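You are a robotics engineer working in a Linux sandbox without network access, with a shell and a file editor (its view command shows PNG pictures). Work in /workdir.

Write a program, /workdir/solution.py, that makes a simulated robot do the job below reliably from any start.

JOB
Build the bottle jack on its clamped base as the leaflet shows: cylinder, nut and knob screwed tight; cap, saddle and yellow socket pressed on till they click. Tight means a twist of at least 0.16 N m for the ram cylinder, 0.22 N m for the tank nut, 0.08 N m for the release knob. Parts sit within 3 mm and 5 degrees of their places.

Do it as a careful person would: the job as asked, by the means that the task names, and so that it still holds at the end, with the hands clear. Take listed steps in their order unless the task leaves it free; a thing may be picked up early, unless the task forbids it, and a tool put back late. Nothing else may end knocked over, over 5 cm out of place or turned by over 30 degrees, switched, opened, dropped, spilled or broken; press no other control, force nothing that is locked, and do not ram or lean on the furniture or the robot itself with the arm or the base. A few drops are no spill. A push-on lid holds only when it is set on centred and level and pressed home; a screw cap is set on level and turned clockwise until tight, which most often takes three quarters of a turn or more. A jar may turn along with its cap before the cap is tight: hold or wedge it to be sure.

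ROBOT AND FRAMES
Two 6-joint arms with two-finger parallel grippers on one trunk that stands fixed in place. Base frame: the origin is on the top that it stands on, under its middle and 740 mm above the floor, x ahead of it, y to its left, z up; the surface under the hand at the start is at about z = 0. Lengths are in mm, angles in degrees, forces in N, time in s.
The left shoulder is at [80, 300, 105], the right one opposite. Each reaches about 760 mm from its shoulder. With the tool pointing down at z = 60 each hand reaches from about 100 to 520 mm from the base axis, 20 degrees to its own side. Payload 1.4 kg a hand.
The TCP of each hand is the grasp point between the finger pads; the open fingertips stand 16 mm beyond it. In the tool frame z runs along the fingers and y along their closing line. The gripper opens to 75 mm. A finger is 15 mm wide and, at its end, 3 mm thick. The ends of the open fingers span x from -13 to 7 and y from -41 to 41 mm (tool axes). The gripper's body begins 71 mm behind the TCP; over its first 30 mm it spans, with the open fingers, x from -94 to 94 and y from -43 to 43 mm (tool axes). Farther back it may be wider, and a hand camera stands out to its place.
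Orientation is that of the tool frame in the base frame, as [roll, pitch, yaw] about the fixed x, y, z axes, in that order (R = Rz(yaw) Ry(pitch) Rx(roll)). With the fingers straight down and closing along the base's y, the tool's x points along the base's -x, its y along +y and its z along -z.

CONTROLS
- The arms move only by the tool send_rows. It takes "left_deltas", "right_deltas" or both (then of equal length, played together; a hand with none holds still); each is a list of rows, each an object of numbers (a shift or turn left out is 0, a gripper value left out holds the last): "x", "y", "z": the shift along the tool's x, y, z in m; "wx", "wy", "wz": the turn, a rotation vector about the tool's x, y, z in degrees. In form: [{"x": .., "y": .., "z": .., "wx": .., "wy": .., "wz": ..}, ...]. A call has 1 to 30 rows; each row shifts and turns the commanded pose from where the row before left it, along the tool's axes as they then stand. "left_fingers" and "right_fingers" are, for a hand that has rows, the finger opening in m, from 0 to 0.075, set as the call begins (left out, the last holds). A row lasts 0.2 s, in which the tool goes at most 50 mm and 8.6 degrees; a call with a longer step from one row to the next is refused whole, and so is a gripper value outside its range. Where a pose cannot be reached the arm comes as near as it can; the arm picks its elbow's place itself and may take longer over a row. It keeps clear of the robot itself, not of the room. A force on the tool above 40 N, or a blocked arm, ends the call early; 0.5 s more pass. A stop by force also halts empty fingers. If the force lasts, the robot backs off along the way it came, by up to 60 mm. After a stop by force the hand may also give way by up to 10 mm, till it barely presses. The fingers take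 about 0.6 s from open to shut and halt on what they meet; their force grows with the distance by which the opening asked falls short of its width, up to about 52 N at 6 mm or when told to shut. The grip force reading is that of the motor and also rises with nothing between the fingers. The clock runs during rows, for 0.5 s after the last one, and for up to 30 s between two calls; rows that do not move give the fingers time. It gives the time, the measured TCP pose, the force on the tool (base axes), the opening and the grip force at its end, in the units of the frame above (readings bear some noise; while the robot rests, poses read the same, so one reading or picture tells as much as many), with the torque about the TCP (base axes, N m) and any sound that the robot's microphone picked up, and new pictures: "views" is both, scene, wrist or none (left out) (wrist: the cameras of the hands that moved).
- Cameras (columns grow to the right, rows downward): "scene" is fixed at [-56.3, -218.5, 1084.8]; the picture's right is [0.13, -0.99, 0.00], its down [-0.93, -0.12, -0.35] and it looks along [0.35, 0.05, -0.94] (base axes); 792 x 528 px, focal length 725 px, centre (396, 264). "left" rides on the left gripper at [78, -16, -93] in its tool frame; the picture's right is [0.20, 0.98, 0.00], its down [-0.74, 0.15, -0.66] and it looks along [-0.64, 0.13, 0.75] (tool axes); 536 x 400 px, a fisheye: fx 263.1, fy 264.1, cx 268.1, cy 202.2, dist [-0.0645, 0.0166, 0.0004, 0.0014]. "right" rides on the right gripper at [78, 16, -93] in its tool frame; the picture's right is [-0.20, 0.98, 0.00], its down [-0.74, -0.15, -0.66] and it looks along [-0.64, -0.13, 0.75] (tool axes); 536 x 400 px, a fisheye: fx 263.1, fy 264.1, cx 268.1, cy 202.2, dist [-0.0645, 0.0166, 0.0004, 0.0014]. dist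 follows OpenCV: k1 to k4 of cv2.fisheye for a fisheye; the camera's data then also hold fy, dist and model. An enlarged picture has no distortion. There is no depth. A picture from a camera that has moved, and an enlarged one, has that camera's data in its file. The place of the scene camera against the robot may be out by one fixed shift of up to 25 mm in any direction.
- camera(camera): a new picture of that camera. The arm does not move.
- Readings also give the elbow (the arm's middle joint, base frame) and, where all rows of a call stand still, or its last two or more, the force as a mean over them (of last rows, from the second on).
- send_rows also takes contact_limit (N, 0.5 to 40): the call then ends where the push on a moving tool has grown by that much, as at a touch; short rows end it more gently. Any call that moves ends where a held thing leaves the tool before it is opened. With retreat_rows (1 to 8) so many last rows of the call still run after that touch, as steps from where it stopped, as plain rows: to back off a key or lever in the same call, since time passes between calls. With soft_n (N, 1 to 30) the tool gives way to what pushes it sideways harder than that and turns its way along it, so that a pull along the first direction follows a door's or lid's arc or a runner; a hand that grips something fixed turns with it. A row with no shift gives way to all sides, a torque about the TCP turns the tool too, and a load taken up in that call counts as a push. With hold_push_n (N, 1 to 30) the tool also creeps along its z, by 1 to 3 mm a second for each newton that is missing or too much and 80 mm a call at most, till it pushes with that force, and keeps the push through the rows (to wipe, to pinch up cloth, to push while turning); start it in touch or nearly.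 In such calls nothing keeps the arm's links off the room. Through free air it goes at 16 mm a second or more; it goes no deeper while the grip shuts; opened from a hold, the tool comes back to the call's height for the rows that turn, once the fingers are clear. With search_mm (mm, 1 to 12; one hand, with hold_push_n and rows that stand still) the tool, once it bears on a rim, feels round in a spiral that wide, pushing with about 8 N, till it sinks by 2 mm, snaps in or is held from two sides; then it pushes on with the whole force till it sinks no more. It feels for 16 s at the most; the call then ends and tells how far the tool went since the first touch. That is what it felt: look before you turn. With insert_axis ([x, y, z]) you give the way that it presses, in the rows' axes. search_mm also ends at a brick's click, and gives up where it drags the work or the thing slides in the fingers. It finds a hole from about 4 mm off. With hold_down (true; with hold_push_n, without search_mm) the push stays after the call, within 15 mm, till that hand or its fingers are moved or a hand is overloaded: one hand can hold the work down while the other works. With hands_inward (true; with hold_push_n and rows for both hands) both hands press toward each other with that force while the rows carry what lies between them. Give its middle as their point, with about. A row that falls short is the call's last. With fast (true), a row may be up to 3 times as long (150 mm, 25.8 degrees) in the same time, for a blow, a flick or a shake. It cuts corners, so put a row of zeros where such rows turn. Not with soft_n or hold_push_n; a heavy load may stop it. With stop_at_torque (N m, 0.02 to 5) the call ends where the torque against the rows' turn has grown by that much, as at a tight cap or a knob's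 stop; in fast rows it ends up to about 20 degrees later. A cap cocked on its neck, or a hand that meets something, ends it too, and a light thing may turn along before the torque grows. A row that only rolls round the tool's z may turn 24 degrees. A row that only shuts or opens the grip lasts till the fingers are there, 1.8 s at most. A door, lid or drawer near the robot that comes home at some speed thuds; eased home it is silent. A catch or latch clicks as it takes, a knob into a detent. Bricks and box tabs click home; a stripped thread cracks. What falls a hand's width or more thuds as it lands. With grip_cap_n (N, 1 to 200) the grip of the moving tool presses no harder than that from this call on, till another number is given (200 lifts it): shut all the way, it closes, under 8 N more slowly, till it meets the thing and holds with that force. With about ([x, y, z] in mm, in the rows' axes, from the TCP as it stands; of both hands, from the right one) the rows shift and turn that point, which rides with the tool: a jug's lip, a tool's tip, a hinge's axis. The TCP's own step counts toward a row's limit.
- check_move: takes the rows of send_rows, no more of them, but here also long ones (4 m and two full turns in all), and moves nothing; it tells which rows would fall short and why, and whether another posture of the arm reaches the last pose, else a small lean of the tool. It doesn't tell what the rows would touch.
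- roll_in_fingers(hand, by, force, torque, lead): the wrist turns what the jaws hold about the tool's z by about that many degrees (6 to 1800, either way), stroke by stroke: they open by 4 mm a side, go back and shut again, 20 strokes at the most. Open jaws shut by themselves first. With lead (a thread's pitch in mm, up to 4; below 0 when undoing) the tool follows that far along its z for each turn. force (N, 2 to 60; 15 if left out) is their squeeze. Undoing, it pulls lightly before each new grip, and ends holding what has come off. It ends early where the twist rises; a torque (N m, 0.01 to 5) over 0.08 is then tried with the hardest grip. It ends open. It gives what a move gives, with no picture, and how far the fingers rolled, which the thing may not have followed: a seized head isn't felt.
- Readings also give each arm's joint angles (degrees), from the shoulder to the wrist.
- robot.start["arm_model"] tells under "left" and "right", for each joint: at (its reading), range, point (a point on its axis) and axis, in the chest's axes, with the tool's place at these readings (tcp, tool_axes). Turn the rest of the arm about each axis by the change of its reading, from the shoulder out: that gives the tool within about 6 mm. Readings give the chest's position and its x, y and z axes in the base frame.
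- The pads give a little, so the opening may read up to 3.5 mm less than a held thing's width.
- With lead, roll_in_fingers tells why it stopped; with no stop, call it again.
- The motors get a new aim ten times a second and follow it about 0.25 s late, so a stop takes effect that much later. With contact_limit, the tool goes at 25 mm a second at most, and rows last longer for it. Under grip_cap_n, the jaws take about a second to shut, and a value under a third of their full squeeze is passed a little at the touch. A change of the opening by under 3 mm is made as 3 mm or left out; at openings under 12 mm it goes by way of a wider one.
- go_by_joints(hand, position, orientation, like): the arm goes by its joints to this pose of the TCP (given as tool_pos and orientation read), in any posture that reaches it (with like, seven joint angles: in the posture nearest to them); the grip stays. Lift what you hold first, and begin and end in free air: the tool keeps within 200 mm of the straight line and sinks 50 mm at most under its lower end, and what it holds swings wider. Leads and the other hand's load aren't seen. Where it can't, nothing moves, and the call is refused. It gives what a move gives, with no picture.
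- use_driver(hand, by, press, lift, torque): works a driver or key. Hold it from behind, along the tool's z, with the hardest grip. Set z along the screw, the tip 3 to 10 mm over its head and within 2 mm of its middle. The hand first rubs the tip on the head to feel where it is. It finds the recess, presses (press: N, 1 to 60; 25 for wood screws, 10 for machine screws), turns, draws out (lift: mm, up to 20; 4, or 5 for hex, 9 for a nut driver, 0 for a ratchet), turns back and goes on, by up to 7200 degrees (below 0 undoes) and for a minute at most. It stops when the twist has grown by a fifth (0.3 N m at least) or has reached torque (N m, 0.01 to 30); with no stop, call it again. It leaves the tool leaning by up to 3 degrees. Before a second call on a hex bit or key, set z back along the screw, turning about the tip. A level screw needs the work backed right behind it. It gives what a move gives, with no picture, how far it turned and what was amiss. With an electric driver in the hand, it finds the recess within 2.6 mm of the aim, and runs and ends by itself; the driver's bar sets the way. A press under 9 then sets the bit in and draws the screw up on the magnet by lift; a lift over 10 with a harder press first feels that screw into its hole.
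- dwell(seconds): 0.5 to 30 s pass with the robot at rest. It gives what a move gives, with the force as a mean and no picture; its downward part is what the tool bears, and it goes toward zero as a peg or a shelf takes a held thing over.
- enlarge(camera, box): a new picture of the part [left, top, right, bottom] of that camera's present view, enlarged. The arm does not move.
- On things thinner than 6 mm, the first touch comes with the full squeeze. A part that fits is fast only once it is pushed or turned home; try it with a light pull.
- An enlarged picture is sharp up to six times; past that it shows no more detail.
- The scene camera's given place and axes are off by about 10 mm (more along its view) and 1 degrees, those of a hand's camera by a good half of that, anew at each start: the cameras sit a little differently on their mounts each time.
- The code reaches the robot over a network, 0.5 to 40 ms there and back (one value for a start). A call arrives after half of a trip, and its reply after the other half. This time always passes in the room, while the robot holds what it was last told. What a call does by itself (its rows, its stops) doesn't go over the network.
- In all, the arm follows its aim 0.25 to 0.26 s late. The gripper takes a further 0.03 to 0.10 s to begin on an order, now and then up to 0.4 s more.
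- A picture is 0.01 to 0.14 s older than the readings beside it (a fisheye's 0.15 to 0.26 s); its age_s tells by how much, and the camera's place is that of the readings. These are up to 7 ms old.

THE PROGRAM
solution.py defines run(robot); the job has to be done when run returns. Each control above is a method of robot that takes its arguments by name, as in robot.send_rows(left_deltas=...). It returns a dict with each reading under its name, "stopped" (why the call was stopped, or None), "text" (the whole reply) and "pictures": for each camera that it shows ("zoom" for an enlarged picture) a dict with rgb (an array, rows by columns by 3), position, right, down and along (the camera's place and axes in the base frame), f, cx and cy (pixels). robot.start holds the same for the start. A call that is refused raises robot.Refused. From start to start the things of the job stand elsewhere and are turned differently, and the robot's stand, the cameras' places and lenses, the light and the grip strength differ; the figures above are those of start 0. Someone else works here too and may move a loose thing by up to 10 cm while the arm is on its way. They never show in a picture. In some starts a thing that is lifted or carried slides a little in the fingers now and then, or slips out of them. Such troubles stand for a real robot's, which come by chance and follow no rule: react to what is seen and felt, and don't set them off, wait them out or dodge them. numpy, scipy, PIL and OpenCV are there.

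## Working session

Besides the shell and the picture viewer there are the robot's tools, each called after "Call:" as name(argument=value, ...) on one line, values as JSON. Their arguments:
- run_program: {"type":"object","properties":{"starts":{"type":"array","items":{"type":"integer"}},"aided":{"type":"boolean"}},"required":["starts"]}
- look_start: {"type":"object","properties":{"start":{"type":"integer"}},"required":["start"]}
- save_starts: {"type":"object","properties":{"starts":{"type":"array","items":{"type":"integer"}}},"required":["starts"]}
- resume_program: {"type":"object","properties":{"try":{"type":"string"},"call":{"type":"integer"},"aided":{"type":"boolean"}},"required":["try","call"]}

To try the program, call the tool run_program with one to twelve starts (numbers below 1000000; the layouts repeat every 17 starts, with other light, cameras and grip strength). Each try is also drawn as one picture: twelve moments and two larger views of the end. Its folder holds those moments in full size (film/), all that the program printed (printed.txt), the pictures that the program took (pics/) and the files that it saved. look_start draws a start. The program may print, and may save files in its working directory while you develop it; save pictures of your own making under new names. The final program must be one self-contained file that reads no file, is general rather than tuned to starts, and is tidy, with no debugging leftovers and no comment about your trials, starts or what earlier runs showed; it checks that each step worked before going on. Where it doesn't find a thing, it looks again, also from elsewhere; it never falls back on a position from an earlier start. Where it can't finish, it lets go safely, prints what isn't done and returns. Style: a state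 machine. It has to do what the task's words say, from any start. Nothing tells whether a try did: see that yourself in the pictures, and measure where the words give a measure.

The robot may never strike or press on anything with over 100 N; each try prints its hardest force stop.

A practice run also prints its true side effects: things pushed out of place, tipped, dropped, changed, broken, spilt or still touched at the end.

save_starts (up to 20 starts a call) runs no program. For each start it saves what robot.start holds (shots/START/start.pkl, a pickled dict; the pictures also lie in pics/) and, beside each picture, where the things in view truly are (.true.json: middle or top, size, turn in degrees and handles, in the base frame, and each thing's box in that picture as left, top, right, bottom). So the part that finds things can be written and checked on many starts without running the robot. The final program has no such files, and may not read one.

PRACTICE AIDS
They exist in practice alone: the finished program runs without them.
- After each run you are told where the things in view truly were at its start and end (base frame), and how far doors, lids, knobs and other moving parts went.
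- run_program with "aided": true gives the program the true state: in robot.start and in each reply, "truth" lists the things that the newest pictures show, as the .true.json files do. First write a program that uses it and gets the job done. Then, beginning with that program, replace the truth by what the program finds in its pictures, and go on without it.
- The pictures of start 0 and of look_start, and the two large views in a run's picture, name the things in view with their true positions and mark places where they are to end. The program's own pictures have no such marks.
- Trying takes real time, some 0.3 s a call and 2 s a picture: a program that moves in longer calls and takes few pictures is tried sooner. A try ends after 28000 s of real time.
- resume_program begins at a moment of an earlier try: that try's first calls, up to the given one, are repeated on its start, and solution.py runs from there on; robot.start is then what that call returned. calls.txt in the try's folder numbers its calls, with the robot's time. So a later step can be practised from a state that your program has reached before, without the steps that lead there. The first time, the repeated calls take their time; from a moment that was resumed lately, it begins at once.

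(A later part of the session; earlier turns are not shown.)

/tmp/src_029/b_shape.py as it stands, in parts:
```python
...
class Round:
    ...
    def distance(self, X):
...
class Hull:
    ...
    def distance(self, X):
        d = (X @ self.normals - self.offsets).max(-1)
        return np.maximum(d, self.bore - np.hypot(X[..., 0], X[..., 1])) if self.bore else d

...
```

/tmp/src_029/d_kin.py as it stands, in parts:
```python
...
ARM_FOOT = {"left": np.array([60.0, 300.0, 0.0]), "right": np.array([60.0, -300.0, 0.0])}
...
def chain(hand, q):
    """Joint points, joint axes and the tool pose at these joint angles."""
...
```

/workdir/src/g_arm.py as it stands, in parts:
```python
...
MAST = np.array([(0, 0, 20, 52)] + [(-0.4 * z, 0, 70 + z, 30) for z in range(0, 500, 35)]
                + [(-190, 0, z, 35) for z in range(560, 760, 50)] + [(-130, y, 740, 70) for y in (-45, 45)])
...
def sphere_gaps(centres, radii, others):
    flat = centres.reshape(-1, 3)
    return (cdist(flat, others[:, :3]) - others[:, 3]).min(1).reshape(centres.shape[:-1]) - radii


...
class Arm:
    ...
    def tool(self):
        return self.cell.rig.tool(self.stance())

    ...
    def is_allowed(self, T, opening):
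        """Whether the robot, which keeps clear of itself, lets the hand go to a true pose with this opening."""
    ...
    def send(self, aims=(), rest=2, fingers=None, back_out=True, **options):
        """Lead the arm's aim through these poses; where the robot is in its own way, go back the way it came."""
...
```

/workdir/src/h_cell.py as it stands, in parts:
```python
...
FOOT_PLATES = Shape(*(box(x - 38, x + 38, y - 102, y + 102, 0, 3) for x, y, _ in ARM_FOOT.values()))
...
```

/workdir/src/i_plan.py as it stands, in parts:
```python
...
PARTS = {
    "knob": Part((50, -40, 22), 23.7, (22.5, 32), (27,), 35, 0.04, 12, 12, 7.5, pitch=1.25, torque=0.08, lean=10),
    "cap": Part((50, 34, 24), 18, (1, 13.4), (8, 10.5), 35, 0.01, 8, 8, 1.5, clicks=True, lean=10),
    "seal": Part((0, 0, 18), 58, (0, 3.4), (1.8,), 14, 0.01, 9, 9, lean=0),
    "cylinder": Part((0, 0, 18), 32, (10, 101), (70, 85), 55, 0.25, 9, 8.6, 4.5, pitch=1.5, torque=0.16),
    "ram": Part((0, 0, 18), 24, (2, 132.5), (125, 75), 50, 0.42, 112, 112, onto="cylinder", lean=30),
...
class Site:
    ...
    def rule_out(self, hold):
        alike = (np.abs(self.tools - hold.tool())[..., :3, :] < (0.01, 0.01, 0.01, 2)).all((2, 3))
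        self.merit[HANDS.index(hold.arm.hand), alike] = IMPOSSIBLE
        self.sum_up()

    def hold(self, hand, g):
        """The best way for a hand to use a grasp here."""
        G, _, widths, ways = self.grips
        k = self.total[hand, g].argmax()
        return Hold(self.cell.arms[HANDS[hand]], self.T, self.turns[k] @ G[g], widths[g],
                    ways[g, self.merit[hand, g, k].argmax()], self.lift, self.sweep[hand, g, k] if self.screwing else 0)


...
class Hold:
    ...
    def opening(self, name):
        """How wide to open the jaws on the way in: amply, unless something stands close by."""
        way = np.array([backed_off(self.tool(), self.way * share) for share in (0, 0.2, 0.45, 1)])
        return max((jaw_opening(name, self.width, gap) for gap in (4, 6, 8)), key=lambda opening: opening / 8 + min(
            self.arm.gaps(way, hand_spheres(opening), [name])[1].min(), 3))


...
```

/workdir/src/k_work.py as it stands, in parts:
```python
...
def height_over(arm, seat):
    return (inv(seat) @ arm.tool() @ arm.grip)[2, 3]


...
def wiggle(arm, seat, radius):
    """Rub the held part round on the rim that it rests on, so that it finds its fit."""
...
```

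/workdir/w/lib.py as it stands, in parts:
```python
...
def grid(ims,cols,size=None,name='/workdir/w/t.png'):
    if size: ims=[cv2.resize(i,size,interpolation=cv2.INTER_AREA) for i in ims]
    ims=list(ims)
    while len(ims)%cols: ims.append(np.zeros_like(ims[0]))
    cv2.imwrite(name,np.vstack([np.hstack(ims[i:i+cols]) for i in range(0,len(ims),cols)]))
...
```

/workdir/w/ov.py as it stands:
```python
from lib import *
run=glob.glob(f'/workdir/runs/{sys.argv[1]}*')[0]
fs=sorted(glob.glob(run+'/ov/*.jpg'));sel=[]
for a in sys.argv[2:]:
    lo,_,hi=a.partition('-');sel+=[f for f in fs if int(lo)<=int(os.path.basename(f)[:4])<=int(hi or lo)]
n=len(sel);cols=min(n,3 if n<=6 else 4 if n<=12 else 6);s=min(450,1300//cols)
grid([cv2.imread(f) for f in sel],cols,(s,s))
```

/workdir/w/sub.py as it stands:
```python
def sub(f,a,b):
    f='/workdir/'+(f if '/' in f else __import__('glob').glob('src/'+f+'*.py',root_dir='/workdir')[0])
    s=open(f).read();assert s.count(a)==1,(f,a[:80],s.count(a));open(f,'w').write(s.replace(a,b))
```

```bash
cd /workdir/w; python3 - <<'E'
from sub import sub
sub('g_arm','''PARKED = {"left"''','''TRUNK = np.vstack([MAST] + [(x, y + along, 10, 42) for x, y, _ in ARM_FOOT.values() for along in range(-100, 101, 25)])
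PARKED = {"left"''')
sub('g_arm','others = np.vstack([MAST, link_spheres','others = np.vstack([TRUNK, link_spheres')
sub('g_arm','''        return f"{len(way)} (row" not in text''','''        return f"{len(way)} (row" not in text and "no clear posture reaches" not in text''')
sub('g_arm','self.send(aims[max(reached - 1, 0)::-1], back_out=False)','self.send(aims[max(reached - 1, 0)::-1][:6], back_out=False)')
sub('g_arm','go back the way it came."""','go back a little the way it came."""')
sub('i_plan','''        unchecked = [site for a, b in pairs for site in (sites[a].rest, sites[b]) if not site.checked]
''','''        stops = [site for a, b in pairs for site in (sites[a].rest, sites[b])]
        unchecked = [site for site in stops if not site.checked]
''')
sub('i_plan','''        first = holds[0][0]
        if first.arm.is_allowed(first.tool(), first.opening(sites[0].name)):
            return holds, totals[-1] + 3
        sites[0].rule_out(first)
''','''        for site, hold in zip(stops, itertools.chain(*holds)):
            if not hold.arm.is_allowed(hold.tool(), hold.opening(site.name)):
                site.rule_out(hold)
                break
        else:
            return holds, totals[-1] + 3
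''')
sub('i_plan','np.min([sphere_gaps(spots, 0, MAST), FOOT_PLATES.distance(spots, 200)]','np.min([sphere_gaps(spots, 50, TRUNK)]')
sub('k_work','''    """Press the held part straight down, harder and harder, till it is heard to snap on."""
    for force in range(6, 33, 2):
        if cell.clicked:
            return
''','''    """Press the held part straight down, harder and harder, till it is heard to snap on.

    A part that has slid down beside its catch is rubbed round between the presses, till the catch takes it.
    """
    radii = [2, 3, 4, 5] * int(height_over(arm, seat) < PARTS[arm.held].stop - 4)
    for force in range(6, 33, 2):
        if radii and force > 6 and not cell.clicked:
            wiggle(arm, seat, radii.pop(0))
        if cell.clicked:
            return
''')
E
cat a4.py | head -30; cat lay.py | head -40
```

```text
from lay import *
lib.log=lambda *a:None
for s in map(int,sys.argv[1:]):
    c=cell_for(s);c.absent=set(COLOURS);o=[]
    J=c.things['jack']=c.things['stand']@pose((-236,-56,0));c.rig.x[:3]=J[0,3],J[1,3],heading(J[:3,0])
    for n,p in PARTS.items():
        if n in c.things: o.append(n[:3]+brief(*plan2(c,n)))
        c.things[n]=J@pose(p.seat)
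    print(s,*o)
from lib import *
import json
NAMES={'tank seal':'seal','jack ram':'ram','oil tank':'tank','pump plunger':'plunger','overload valve cap':'cap','release knob':'knob','ram cylinder':'cylinder','tank nut':'nut','jack saddle':'saddle','handle socket':'socket','valve stand':'stand','tube rack':'rack','seal rest':'rest','leaflet':'leaflet'}
def layout(s):
    o={}
    for c in ('scene','left','right'):
        for t in json.load(open(f'/workdir/shots/{s}/pics/000_{c}.true.json'))['things']:
            o[NAMES[t['name']]]=pose((*t['centre'][:2],t['foot_top_z'][0] if not t['tilt'] else 0),rot(EZ*(t['yaw']+30*(t['name']=='tank nut'))))
    return o
def cell_for(s):
    class R: start=pickle.load(open(f'/workdir/shots/{s}/start.pkl','rb'))
    c=Cell(R);c.things=layout(s);return c
import lib
def plan2(c,n):
    legs,w=plan_legs(c,n,False)
    if w<-10: legs,w=max((legs,w),plan_legs(c,n,True),key=lambda p:p[1])
    return legs,w
def _allowed(s,T,o): return s.gaps(T[None],hand_spheres(o),parked=True)[0][0]>8
Arm.is_allowed=_allowed
def brief(legs,w): return f'{w:.1f}'+''.join(f'/{a.arm.hand[0]}{angle_between(a.grasp[:3,2],-EZ):.0f}'+(f'>{tilt_of(b.part):.0f}' if k<len(legs)-1 else '') for k,(a,b) in enumerate(legs))
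```

```bash
cd /workdir; w/lg 032_start143 770 835 | grep -v '^[0-9]* > . 3 ' | cut -c1-170; echo; w/lg 032_start144 745 770 | cut -c1-200
```

```text
770 > l 4 1324.1 [1.4 0.6 151.9] tilt [0.2 0.1] F [1.2 -0.6 9.4] L [-9.4 8.3 -17.3] Tz -0.02 w 28.9 54.3
771 > l 4 1325.4 [1.1 0.7 151.5] tilt [0.3 0.] F [-0.7 1. 9.2] L [-11.9 10.3 -22.] Tz -0.02 w 28.9 54.0
774 > l 4 1329.0 [0.6 0.2 149.7] tilt [0.4 0.1] F [-1. 0.6 15.4] L [-19.6 16.6 -34.6] Tz -0.04 w 28.9 53.7 heard: snap
775 > l 10 1331.5 [1.2 1.2 151.7] tilt [0.2 -0.2] F [-1.2 1.4 0.7] L [-0.4 1.1 -1.9] Tz -0.01 w 28.9 53.7
777 > l 7 1334.8 [-8.7 -10.1 196.2] tilt [12.6 12.3] F [-0.4 0.4 -1.6] L [-0.6 1. 4.5] Tz 0.01 w 40.0 0.0
777 STATE check saddle
778 jack left 0.74 0.62 [-0.48 -0.15 0.27 0.07 0.04 0.04]
779 sight left saddle 0.7 0.04 1.0 [0.85 -0.39 -0.69 -0.61 -0.85 -0.05] 0.4
779 CHECK saddle [0.85 -0.39 0.06 -0.61 -0.85 -0.05]
779 STATE next_part saddle
779 SNAPSHOT plunger 779
779 STATE locate plunger
781 > l 19 1339.7 [-121.2 20.8 128.5] tilt [-15.8 6.4] F [-0.5 -0. 0.6] L [-1.4 1.2 -1.1] Tz -0.01 w 40.0 0.0
782 locate plunger left [(0.8, [331.0, 230.0, 6.0], 0)]
783 > l 30 1346.7 [-218.5 16.5 94.3] tilt [40.7 -3.] F [0.2 -0.4 0.7] L [0.2 0.1 1.7] Tz 0.01 w 40.0 0.0
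784 examine left plunger [291.27 193.17 5.9] [(0.51, 0.3, 0.55, 90), (0.51, 0.29, 0.55, 90), (0.3, 0.42, 0.68, 0), (0.56, 0.08, 0.29, 90), (0.41, 0.05, 0.27, 90)]
784 locate plunger left [(0.68, [331.0, 228.0, 6.0], 0), (0.43, [291.0, 193.0, 6.0], 90), (0.37, [318.0, 230.0, -0.0], 0), (0.35, [319.0, 262.0, 28.0], 21)]
784 STATE plan plunger
784 PLAN plunger -1.74 [('left', 20, np.float64(58.0), [311.0, -7.0, 24.0], 0, 0)] False
784 STATE take plunger
786 > l 28 1360.4 [-148.6 4.3 95.9] tilt [5.4 18.8] F [1.3 -0.1 0.9] L [-1. 0.1 0.5] Tz -0.03 w 27.8 0.1
787 sight left plunger 0.77 -0.02 0.69 [1.25 1.34 0.13 -0.02 0.02 0.01] 0.24
788 > l 5 1362.0 [-147.1 11.2 79.2] tilt [5.4 18.9] F [0. -0.1 1.] L [-0.9 0.3 -0.3] Tz 0.03 w 27.8 0.1
789 sight left plunger 0.78 -0.01 0.68 [-0.36 0.66 0. 0.01 0.01 0.04] 0.26
790 > l 7 1364.1 [-145.8 14.7 65.3] tilt [5.6 18.6] F [-1.3 0.3 0.7] L [-0.6 -0.1 0.1] Tz 0.0 w 27.8 0.0
793 sight left plunger 0.6 -0.03 0.38 [0.13 -0.83 0.02 -0.18 0.06 -0.05] 0.31
795 > l 4 1369.5 [-144.9 17. 10.7] tilt [-0.1 0.7] F [0. -0.2 -2.4] L [1.8 -0.4 3.5] Tz 0.01 w 10.7 33.4
796 > l 4 1370.8 [-145.7 18.6 20.] tilt [0. 0.8] F [-1. -0.2 -2.2] L [1.3 -1.1 3.2] Tz -0.02 w 10.7 32.8
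797 > l 4 1372.1 [-144.9 19.2 26.9] tilt [-0.3 0.1] F [0.6 -0.4 -0.7] L [0.4 -0.7 2.9] Tz -0.04 w 10.7 33.0
798 > l 4 1373.4 [-145.3 17.5 33.2] tilt [-0.3 0.1] F [0.2 0.4 -1.7] L [1.2 -0.9 3.1] Tz -0.06 w 10.7 33.1
799 > l 4 1374.8 [-144.6 17.6 39.5] tilt [-0.3 0.3] F [-0.6 0.5 -2.6] L [1.7 -0.5 3.8] Tz -0.02 w 10.7 33.2
800 held plunger 0.78 0.02 0.72 [-0.18 0.48 0.01 0.13 0.29 0.02] 0.31
800 STATE carry plunger
801 > l 30 1381.8 [92.7 -1.6 76.2] tilt [-0.1 0.4] F [0.3 -0.3 0.2] L [-0.1 -0.5 -0.1] Tz -0.01 w 10.7 33.0
802 > l 1 1382.5 [92.7 -1.6 76.2] tilt [-0.1 0.4] F [0.2 0.1 0.1] L [-0.1 -0.5 -0.1] Tz -0.02 w 10.7 33.4
803 held plunger 0.7 0.01 0.72 [0. 0.07 0. 0.08 0. -0.] 0.29
804 jack left 0.69 0.63 [0.13 -0.17 -0.04 0.07 0.07 -0.03]
805 > l 4 1384.3 [92.6 -1.6 68.6] tilt [0.1 0.6] F [0.8 -0.4 0.3] L [-0.5 0. -0.4] Tz 0.01 w 10.7 32.8
807 held plunger 0.62 -0.07 0.73 [-2.56 2.14 -0.36 2.26 2.6 -0.01] 0.31
808 jack left 0.71 0.6 [0.31 -0.17 0.11 0.06 0.06 -0.05]
814 entered [0.3 0.42 35.56] [91.79 -1.71 23.75]
815 > l 4 1393.9 [92.1 -1.4 58.7] tilt [-0.7 -0.5] F [1.2 -1.6 7.8] L [-0.3 -0.9 -10.9] Tz -0.01 w 10.7 32.9
816 held plunger 0.47 0.02 0.73 [-2.51 1.87 0.84 1.97 2.62 0.02] 0.39
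816 stalled [-1.54 -2.26 35.75] -0.0
817 > l 28 1400.2 [89.8 -3.2 59.5] tilt [0.3 0.7] F [-1.6 1.5 1.5] L [-2.7 2.6 -7.5] Tz 0.02 w 10.7 33.1
818 > l 4 1401.5 [90.9 -2.7 60.1] tilt [0.1 0.6] F [-1.6 2.4 -1.4] L [0.7 -2.4 1.4] Tz 0.0 w 10.7 33.4
819 > l 4 1402.8 [98.2 3.2 60.1] tilt [-1.4 -0.6] F [1.1 -1.8 5.8] L [-4.1 3.5 -8.8] Tz 0.01 w 10.7 33.1
820 held plunger 0.51 0.07 0.7 [3.37 -2.67 1.8 -2.79 -3.58 0.05] 0.41
820 stalled [9.05 8.26 38.12] -0.0
821 > l 28 1409.2 [92.7 -0.7 61.7] tilt [-0. 0.3] F [0.7 -1.3 2.7] L [-4.7 4. -6.6] Tz 0.02 w 10.7 33.0
822 > l 4 1410.5 [92.6 -0.1 61.9] tilt [-0.1 0.2] F [-1. 0.7 -1.1] L [-1. -0.2 1.5] Tz 0.02 w 10.7 32.9
823 > l 4 1411.8 [92.6 0.1 61.4] tilt [-0.3 -0.] F [0.7 -0.9 5.4] L [-0.5 -0.5 -8.] Tz 0.0 w 10.7 32.9
824 held plunger 0.48 -0.03 0.72 [-0.03 0.27 -0.02 0.23 0.1 0.] 0.35
824 stalled [0.56 1.73 37.59] -0.0
825 > l 28 1418.1 [92.2 -0.5 61.6] tilt [0.1 0.3] F [1.2 -1.9 3.2] L [-4.3 4.1 -7.] Tz 0.03 w 10.7 32.6
826 > l 4 1419.4 [92.4 -0.4 62.] tilt [-0. 0.3] F [-0.4 0.7 -0.6] L [-0.7 -0.2 1.3] Tz 0.02 w 10.7 32.7
827 > l 4 1420.7 [92.4 -0.1 61.4] tilt [-0.4 -0.1] F [1.3 -1.5 6.8] L [0. -0.5 -8.2] Tz -0.01 w 10.7 32.9
828 held plunger 0.48 -0.04 0.72 [0. 0.02 -0.01 0.03 -0. 0.] 0.35
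828 stalled [0.53 1.55 37.66] -0.0
829 > l 28 1427.0 [91.9 -0.1 61.5] tilt [0.1 0.2] F [0.2 -0.6 2.4] L [-4.7 3.8 -6.9] Tz 0.0 w 10.7 33.2
830 > l 4 1428.4 [91.7 -0.3 62.] tilt [0.1 0.2] F [-1. 0.9 -1.1] L [-0.9 -1. 1.2] Tz 0.01 w 10.7 33.5
831 > l 4 1429.7 [92. -0.2 61.4] tilt [-0.5 -0.2] F [1.5 -2.5 7.1] L [-0.7 -1.7 -8.3] Tz 0.01 w 10.7 33.1
832 held plunger 0.49 -0.07 0.72 [-0. -0.01 0. -0.01 0. -0.] 0.35
832 stalled [0.16 1.42 37.66] -0.0
832 SETBACK carry the plunger does not go onto its seat
832 STATE recover plunger
833 > r 0 seconds=1 1431.4 [553.5 -145.5 318.9] tilt [29.6 22.3] F [0.1 -0.3 0.7] L [-0.3 0.2 1.1] Tz -0.03 w 68.1 0.1
834 > l 4 1432.7 [91.8 -0.4 61.9] tilt [-0.3 -0.1] F [-2.4 2.3 -2.] L [0.3 -1.4 1.1] Tz 0.02 w 10.7 32.6
835 > l 4 1434.0 [91.9 -0.4 70.5] tilt [-0.3 -0.1] F [-1.4 1.7 -1.7] L [0.7 -1.2 2.6] Tz 0.0 w 10.7 32.4

745 > r 4 1245.8 [-0.1 1.4 151.9] tilt [-0. -0.7] F [0. 1.1 10.1] L [-6.9 -9. -27.2] Tz -0.05 w 28.7 53.0
746 > r 4 1247.2 [-0.3 1.1 151.5] tilt [0.1 -0.7] F [-2.2 -1.4 9.8] L [-7.9 -11.6 -32.8] Tz -0.04 w 28.7 52.6
747 > r 4 1248.5 [-0.1 1.2 151.2] tilt [0.2 -0.7] F [0. 0.6 13.6] L [-9.5 -13.7 -38.4] Tz -0.02 w 28.7 52.9
748 > r 4 1249.8 [0.2 1.4 150.8] tilt [-0.1 -0.7] F [-2.5 -1.8 13.4] L [-11. -16. -43.8] Tz -0.03 w 28.7 53.1
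749 > r 4 1251.1 [0.5 1.1 149.6] tilt [-0.1 -0.6] F [-2.4 -2. 14.8] L [-12.4 -18.1 -48.4] Tz -0.03 w 28.7 52.7 heard: snap
750 > r 11 1253.8 [-0.5 0.8 152.3] tilt [0.5 -0.8] F [1.3 2.2 3.1] L [-0. -0.5 -2.4] Tz 0.05 w 28.7 53.1
751 > r 3 cap=200 fingers=0.04 1255.2 [-0.7 1. 152.] tilt [0.5 -0.8] F [0.6 0.9 1.8] L [-0.1 -0.7 -2.2] Tz 0.01 w 39.8 0.1
752 > r 7 1257.1 [11.2 -9.5 199.6] tilt [-13.6 13.6] F [-2.5 -3.4 -3.8] L [0. 0.5 2.2] Tz -0.01 w 39.8 0.1
752 STATE check saddle
753 jack right 0.69 0.55 [0.66 0.66 0.08 -0.09 0.09 -0.18]
754 sight right saddle 0.72 0.43 1.0 [1.24 -0.15 -0.89 0.12 -0.89 -0.02] 0.65
754 CHECK saddle [1.24 -0.15 -0.14 0.12 -0.89 -0.02]
754 STATE next_part saddle
754 SNAPSHOT plunger 754
754 STATE locate plunger
756 > r 21 1262.5 [511.8 -155.5 328.2] tilt [33.3 21.7] F [0.2 0.6 -0.3] L [0.3 0.2 1.1] Tz -0.07 w 39.8 0.0
757 > l 16 1266.2 [-176.5 22.8 95.8] tilt [41. 2.8] F [-1. 0.4 0.7] L [-0.8 -0.8 -2.2] Tz -0.01 w 60.4 0.1
758 examine left plunger [299.52 85.99 5.85] [(0.62, 0.45, 0.62, 90), (0.62, 0.44, 0.62, 90), (0.15, 0.32, 0.69, 0), (0.16, 0.29, 0.41, 90), (0.12, 0.33, 0.4, 90)]
758 locate plunger left [(0.84, [359.0, 88.0, 6.0], 90), (0.67, [348.0, 134.0, 6.0], 0), (0.35, [386.0, 43.0, 6.0], 90), (0.28, [362.0, 104.0, 0.0], 0)]
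759 > l 30 1274.3 [-11.5 -63.5 229.] tilt [-2.7 34.4] F [2. -2.1 1.3] L [-31.4 -26. -122.4] Tz -0.06 w 60.4 0.1
760 > l 13 1277.4 [8.6 -91.5 108.6] tilt [-22.4 40.2] F [0.6 0.2 1.] L [-0.1 0.2 -3.5] Tz -0.01 w 60.4 0.2
761 examine left plunger [332.47 83.22 5.82] [(0.2, 0.27, 0.81, 90), (0.42, -0.2, 0.63, 90), (0.19, -0.05, 0.75, 0), (0.13, 0.09, 0.38, 90), (0.33, -0.21, 0.22, 90)]
761 locate plunger left [(0.67, [359.0, 88.0, 6.0], 90), (0.58, [348.0, 134.0, 6.0], 0), (0.34, [361.0, 90.0, 17.0], 102), (0.26, [386.0, 43.0, 6.0], 90)]
761 STATE plan plunger
761 PLAN plunger -1000.0 [] False
761 PLAN plunger -1000.0 [] False
761 PLAN plunger -1000.0 [] False
761 PLAN plunger -1000.0 [] False
761 PLAN plunger -1000.0 [] True
761 SETBACK plan no hand can get at the plunger
761 STATE recover plunger
762 > r 0 seconds=1 1285.3 [511.9 -155.8 328.4] tilt [33.3 21.6] F [0.5 0.2 -0.2] L [0.3 0.2 0.6] Tz 0.0 w 39.8 0.1
762 STATE locate plunger
764 > l 30 1292.3 [-88.1 45. 228.] tilt [32.4 15.3] F [-3.5 -0.6 -3.4] L [-24.6 9.4 -140.6] Tz 0.02 w 60.4 0.0
765 > l 7 1294.3 [-96.7 22.5 86.2] tilt [25.7 -6.3] F [0.3 -0.5 1.1] L [1.4 0.6 0.4] Tz 0.04 w 60.4 0.0
766 examine left plunger [362.13 86.02 5.82] [(0.42, 0.39, 0.73, 90), (0.42, 0.39, 0.73, 90), (0.31, 0.42, 0.98, 0), (0.3, 0.08, 0.71, 90), (0.26, 0.06, 0.75, 90)]
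766 locate plunger left [(0.64, [302.0, 86.0, 6.0], 90), (0.54, [287.0, 104.0, 0.0], 0), (0.29, [325.0, 92.0, 6.0], 90)]
767 > l 30 1302.5 [26.2 -86.9 220.9] tilt [-5.5 41.9] F [-0.4 -3.9 2.2] L [-2.9 13.5 -116.4] Tz 0.02 w 60.4 0.0
768 > l 7 1304.4 [7.8 -88.8 107.1] tilt [-22.8 40.1] F [-0.2 -1.2 0.7] L [0.9 -0.7 -1.9] Tz 0.02 w 60.4 0.0
769 examine left plunger [401.14 89.38 6.2] [(0.75, -0.09, 0.17, 90), (0.44, -0.18, 0.65, 90), (0.16, -0.0, 0.66, 0), (0.21, -0.07, 0.29, 90), (0.13, -0.02, 0.54, 90)]
769 locate plunger left [(0.53, [302.0, 86.0, 6.0], 90), (0.45, [401.0, 89.0, 6.0], 90), (0.42, [287.0, 104.0, 0.0], 0), (0.37, [376.0, 96.0, 6.0], 90)]
770 > l 30 1317.0 [-68.5 -48.2 183.5] tilt [6.3 3.7] F [0.4 -0.4 0.] L [89.5 50.5 -55.9] Tz -0.04 w 60.4 0.1
```

```bash
cd /workdir; grep -n 'TRUNK' src/*; grep -n 'radii = \[2' src/k_work.py; cd w; python3 ov.py 032_start143 800 803 807 816 820 824
```

```text
src/g_arm.py:56:TRUNK = np.vstack([MAST] + [(x, y + along, 10, 42) for x, y, _ in ARM_FOOT.values() for along in range(-100, 101, 25)])
src/g_arm.py:136:        others = np.vstack([TRUNK, link_spheres(other.hand, PARKED[other.hand])[0] if parked else other.body()])
src/i_plan.py:243:    gaps = np.min([sphere_gaps(spots, 50, TRUNK)]
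234:    radii = [2, 3, 4, 5] * int(height_over(arm, seat) < PARTS[arm.held].stop - 4)
```

View /workdir/w/t.png

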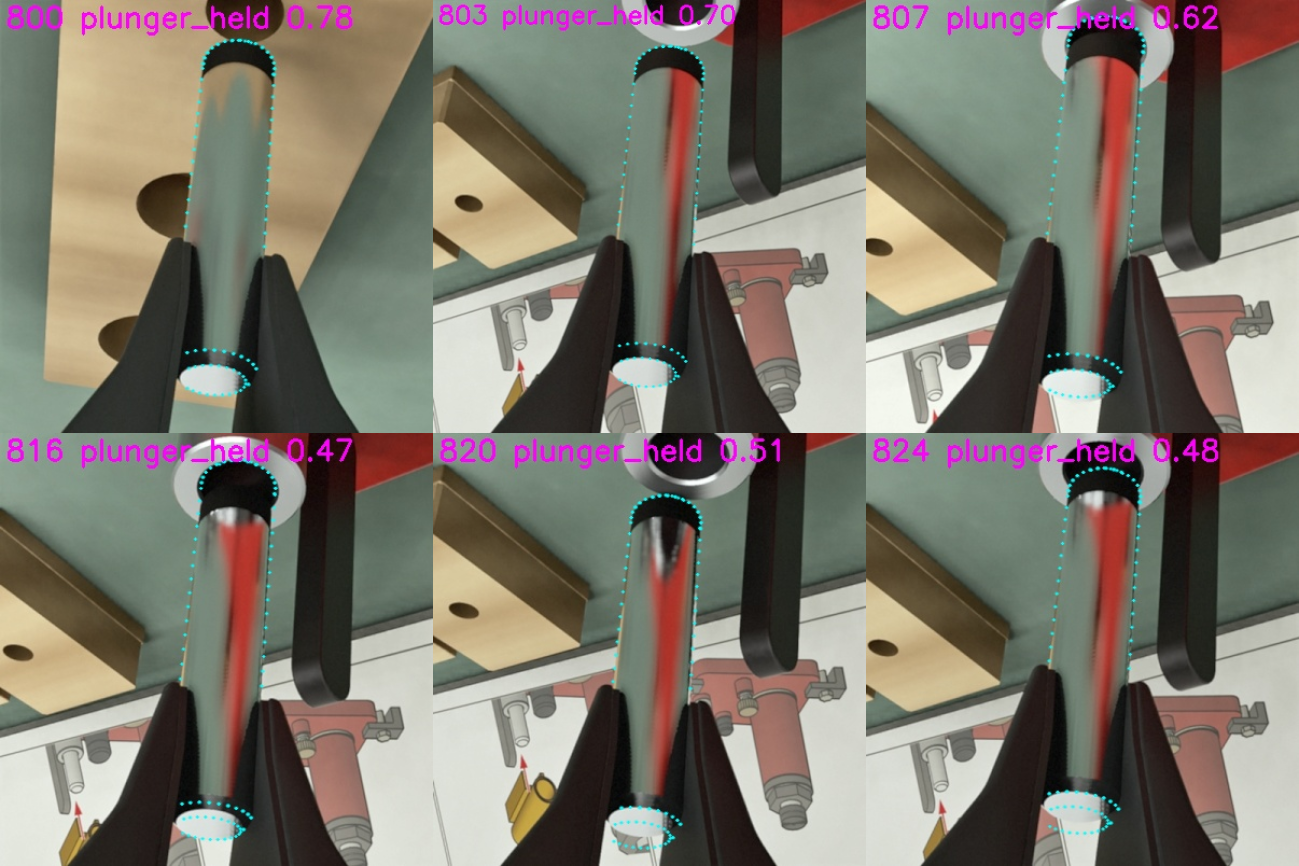

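```bash
cd /workdir/w; python3 - <<'E'
from lib import *
fs=[glob.glob(f'../runs/032_start143/ov/{k:04d}_*')[0] for k in (787,789)]+glob.glob('../runs/032_start144/ov/0758_*loc*')+glob.glob('../runs/032_start144/ov/0761_*loc*')+glob.glob('../runs/032_start144/ov/0766_*loc*')+glob.glob('../runs/032_start143/ov/0782_*loc*')
grid([cv2.imread(f) for f in fs],3,(440,440))
E
cat ../src/b_shape.py | sed -n 1,100p
```

```text
# ---------------------------------------------------------------------------
# Solids: a distance field (for sight lines and clearance) and their edges
# ---------------------------------------------------------------------------

def edge_rows(points, tangents, roundness=0.0):
    """Edge samples: point, tangent, and the radius of the surface around it."""
    points = np.atleast_2d(points)
    rows = np.zeros((len(points), 7))
    rows[:, :3], rows[:, 3:6], rows[:, 6] = points, tangents, roundness
    return np.vstack([rows, rows * [1, 1, 1, 1, 1, 1, -1]]) if roundness else rows


def line_edges(a, b, roundness=0.0, step=2.5):
    a, b = np.asarray(a, float), np.asarray(b, float)
    n = max(1, int(round(norm(b - a) / step)))
    return edge_rows(a + np.outer((np.arange(n) + 0.5) / n, b - a), unit(b - a), roundness)


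def circle_edges(r, z, at=(0, 0), start=0.0, sweep=360.0, roundness=0.0):
    n = max(3, int((20 + 1.6 * round(r)) * sweep / 360))
    a = np.radians(start + sweep * (np.arange(n) + 0.5) / n)
    c, s = np.cos(a), np.sin(a)
    return edge_rows(np.c_[at[0] + r * c, at[1] + r * s, np.full(n, z)], np.c_[-s, c, 0 * c], roundness)


class Round:
    """An upright cylinder, cone or tube."""

    def __init__(self, z0, z1, r, top=None, bore=0.0, at=(0, 0), frame=None):
        self.z0, self.z1, self.r0, self.r1 = z0, z1, r, r if top is None else top
        self.bore, self.at, self.frame = bore, at, frame

    def distance(self, X):
        r = np.hypot(X[..., 0] - self.at[0], X[..., 1] - self.at[1])
        z = X[..., 2]
        side = r - self.r0
        if self.r1 != self.r0:
            side = side - (self.r1 - self.r0) * np.clip((z - self.z0) / (self.z1 - self.z0), 0, 1)
        if self.bore:
            side = np.maximum(side, self.bore - r)
        return extruded(side, z, self.z0, self.z1)

    def blocks(self, X, D, margin):
        t0, t1 = between_heights(X, D, self.z0 - margin, self.z1 + margin)
        P, D = X[:, :2] - self.at, D[:, :2]
        nearest = np.clip(-(P * D).sum(1) / ((D * D).sum(1) + 1e-9), t0, t1)
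        hit = (t0 < t1) & (np.hypot(*(P + nearest[:, None] * D).T) < min(self.r0, self.r1) + margin)
        return hit & leaves_bore(P, D, t0, t1, self.bore - margin) if self.bore else hit

    def edges(self):
        rows = [circle_edges(self.r0, self.z0, self.at), circle_edges(self.r1, self.z1, self.at)]
        if self.bore:
            rows += [circle_edges(self.bore, z, self.at) for z in (self.z0, self.z1)]
        if self.r0 == self.r1:
            step = 2.5 if self.z1 - self.z0 > 30 else 1.2
            rows.append(line_edges((*self.at, self.z0), (*self.at, self.z1), self.r0, step))
        return np.vstack(rows)


class Hull:
    """A convex solid on these corners, with edges between the listed pairs, and perhaps a bore along z."""

    def __init__(self, corners, lines=(), bore=0.0, frame=None):
        self.corners, self.lines, self.bore, self.frame = np.array(corners, float), lines, bore, frame
        planes = np.unique(np.round(ConvexHull(self.corners).equations, 5), axis=0)
        self.normals, self.offsets = planes[:, :3].T, -planes[:, 3]

    def distance(self, X):
        d = (X @ self.normals - self.offsets).max(-1)
        return np.maximum(d, self.bore - np.hypot(X[..., 0], X[..., 1])) if self.bore else d

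    def blocks(self, X, D, margin):
        rate = D @ self.normals + 1e-12
        t = (self.offsets + margin - X @ self.normals) / rate
        t0, t1 = np.where(rate < 0, t, 0).max(1).clip(0, 2), np.where(rate > 0, t, 1).min(1).clip(-1, 1)
        return (t0 < t1) & leaves_bore(X[:, :2], D[:, :2], t0, t1, self.bore - margin) if self.bore else t0 < t1

    def edges(self):
        rows = [line_edges(self.corners[a], self.corners[b]) for a, b in self.lines]
        if self.bore:
            rows.append(circle_edges(self.bore, self.corners[:, 2].max()))
        return np.vstack(rows + [np.zeros((0, 7))])


def prism(outline, z0, z1, smooth=False, **more):
    n = len(outline)
    lines = [(k + level, (k + 1) % n + level) for k in range(n) for level in (0, n)]
    lines += [] if smooth else [(k, k + n) for k in range(n)]
    return Hull([(*xy, z) for z in (z0, z1) for xy in outline], lines, **more)


def box(x0, x1, y0, y1, z0, z1, **more):
    return prism([(x0, y0), (x1, y0), (x1, y1), (x0, y1)], z0, z1, **more)


def rounded(x0, x1, y0, y1, r):
    """The outline of a rectangle with rounded corners."""
    centres = ((x1 - r, y1 - r), (x0 + r, y1 - r), (x0 + r, y0 + r), (x1 - r, y0 + r))
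    return [(x + r * math.cos(a), y + r * math.sin(a)) for k, (x, y) in enumerate(centres)
            for a in np.linspace(k, k + 1, 7 if r > 8 else 4) * math.pi / 2]
```

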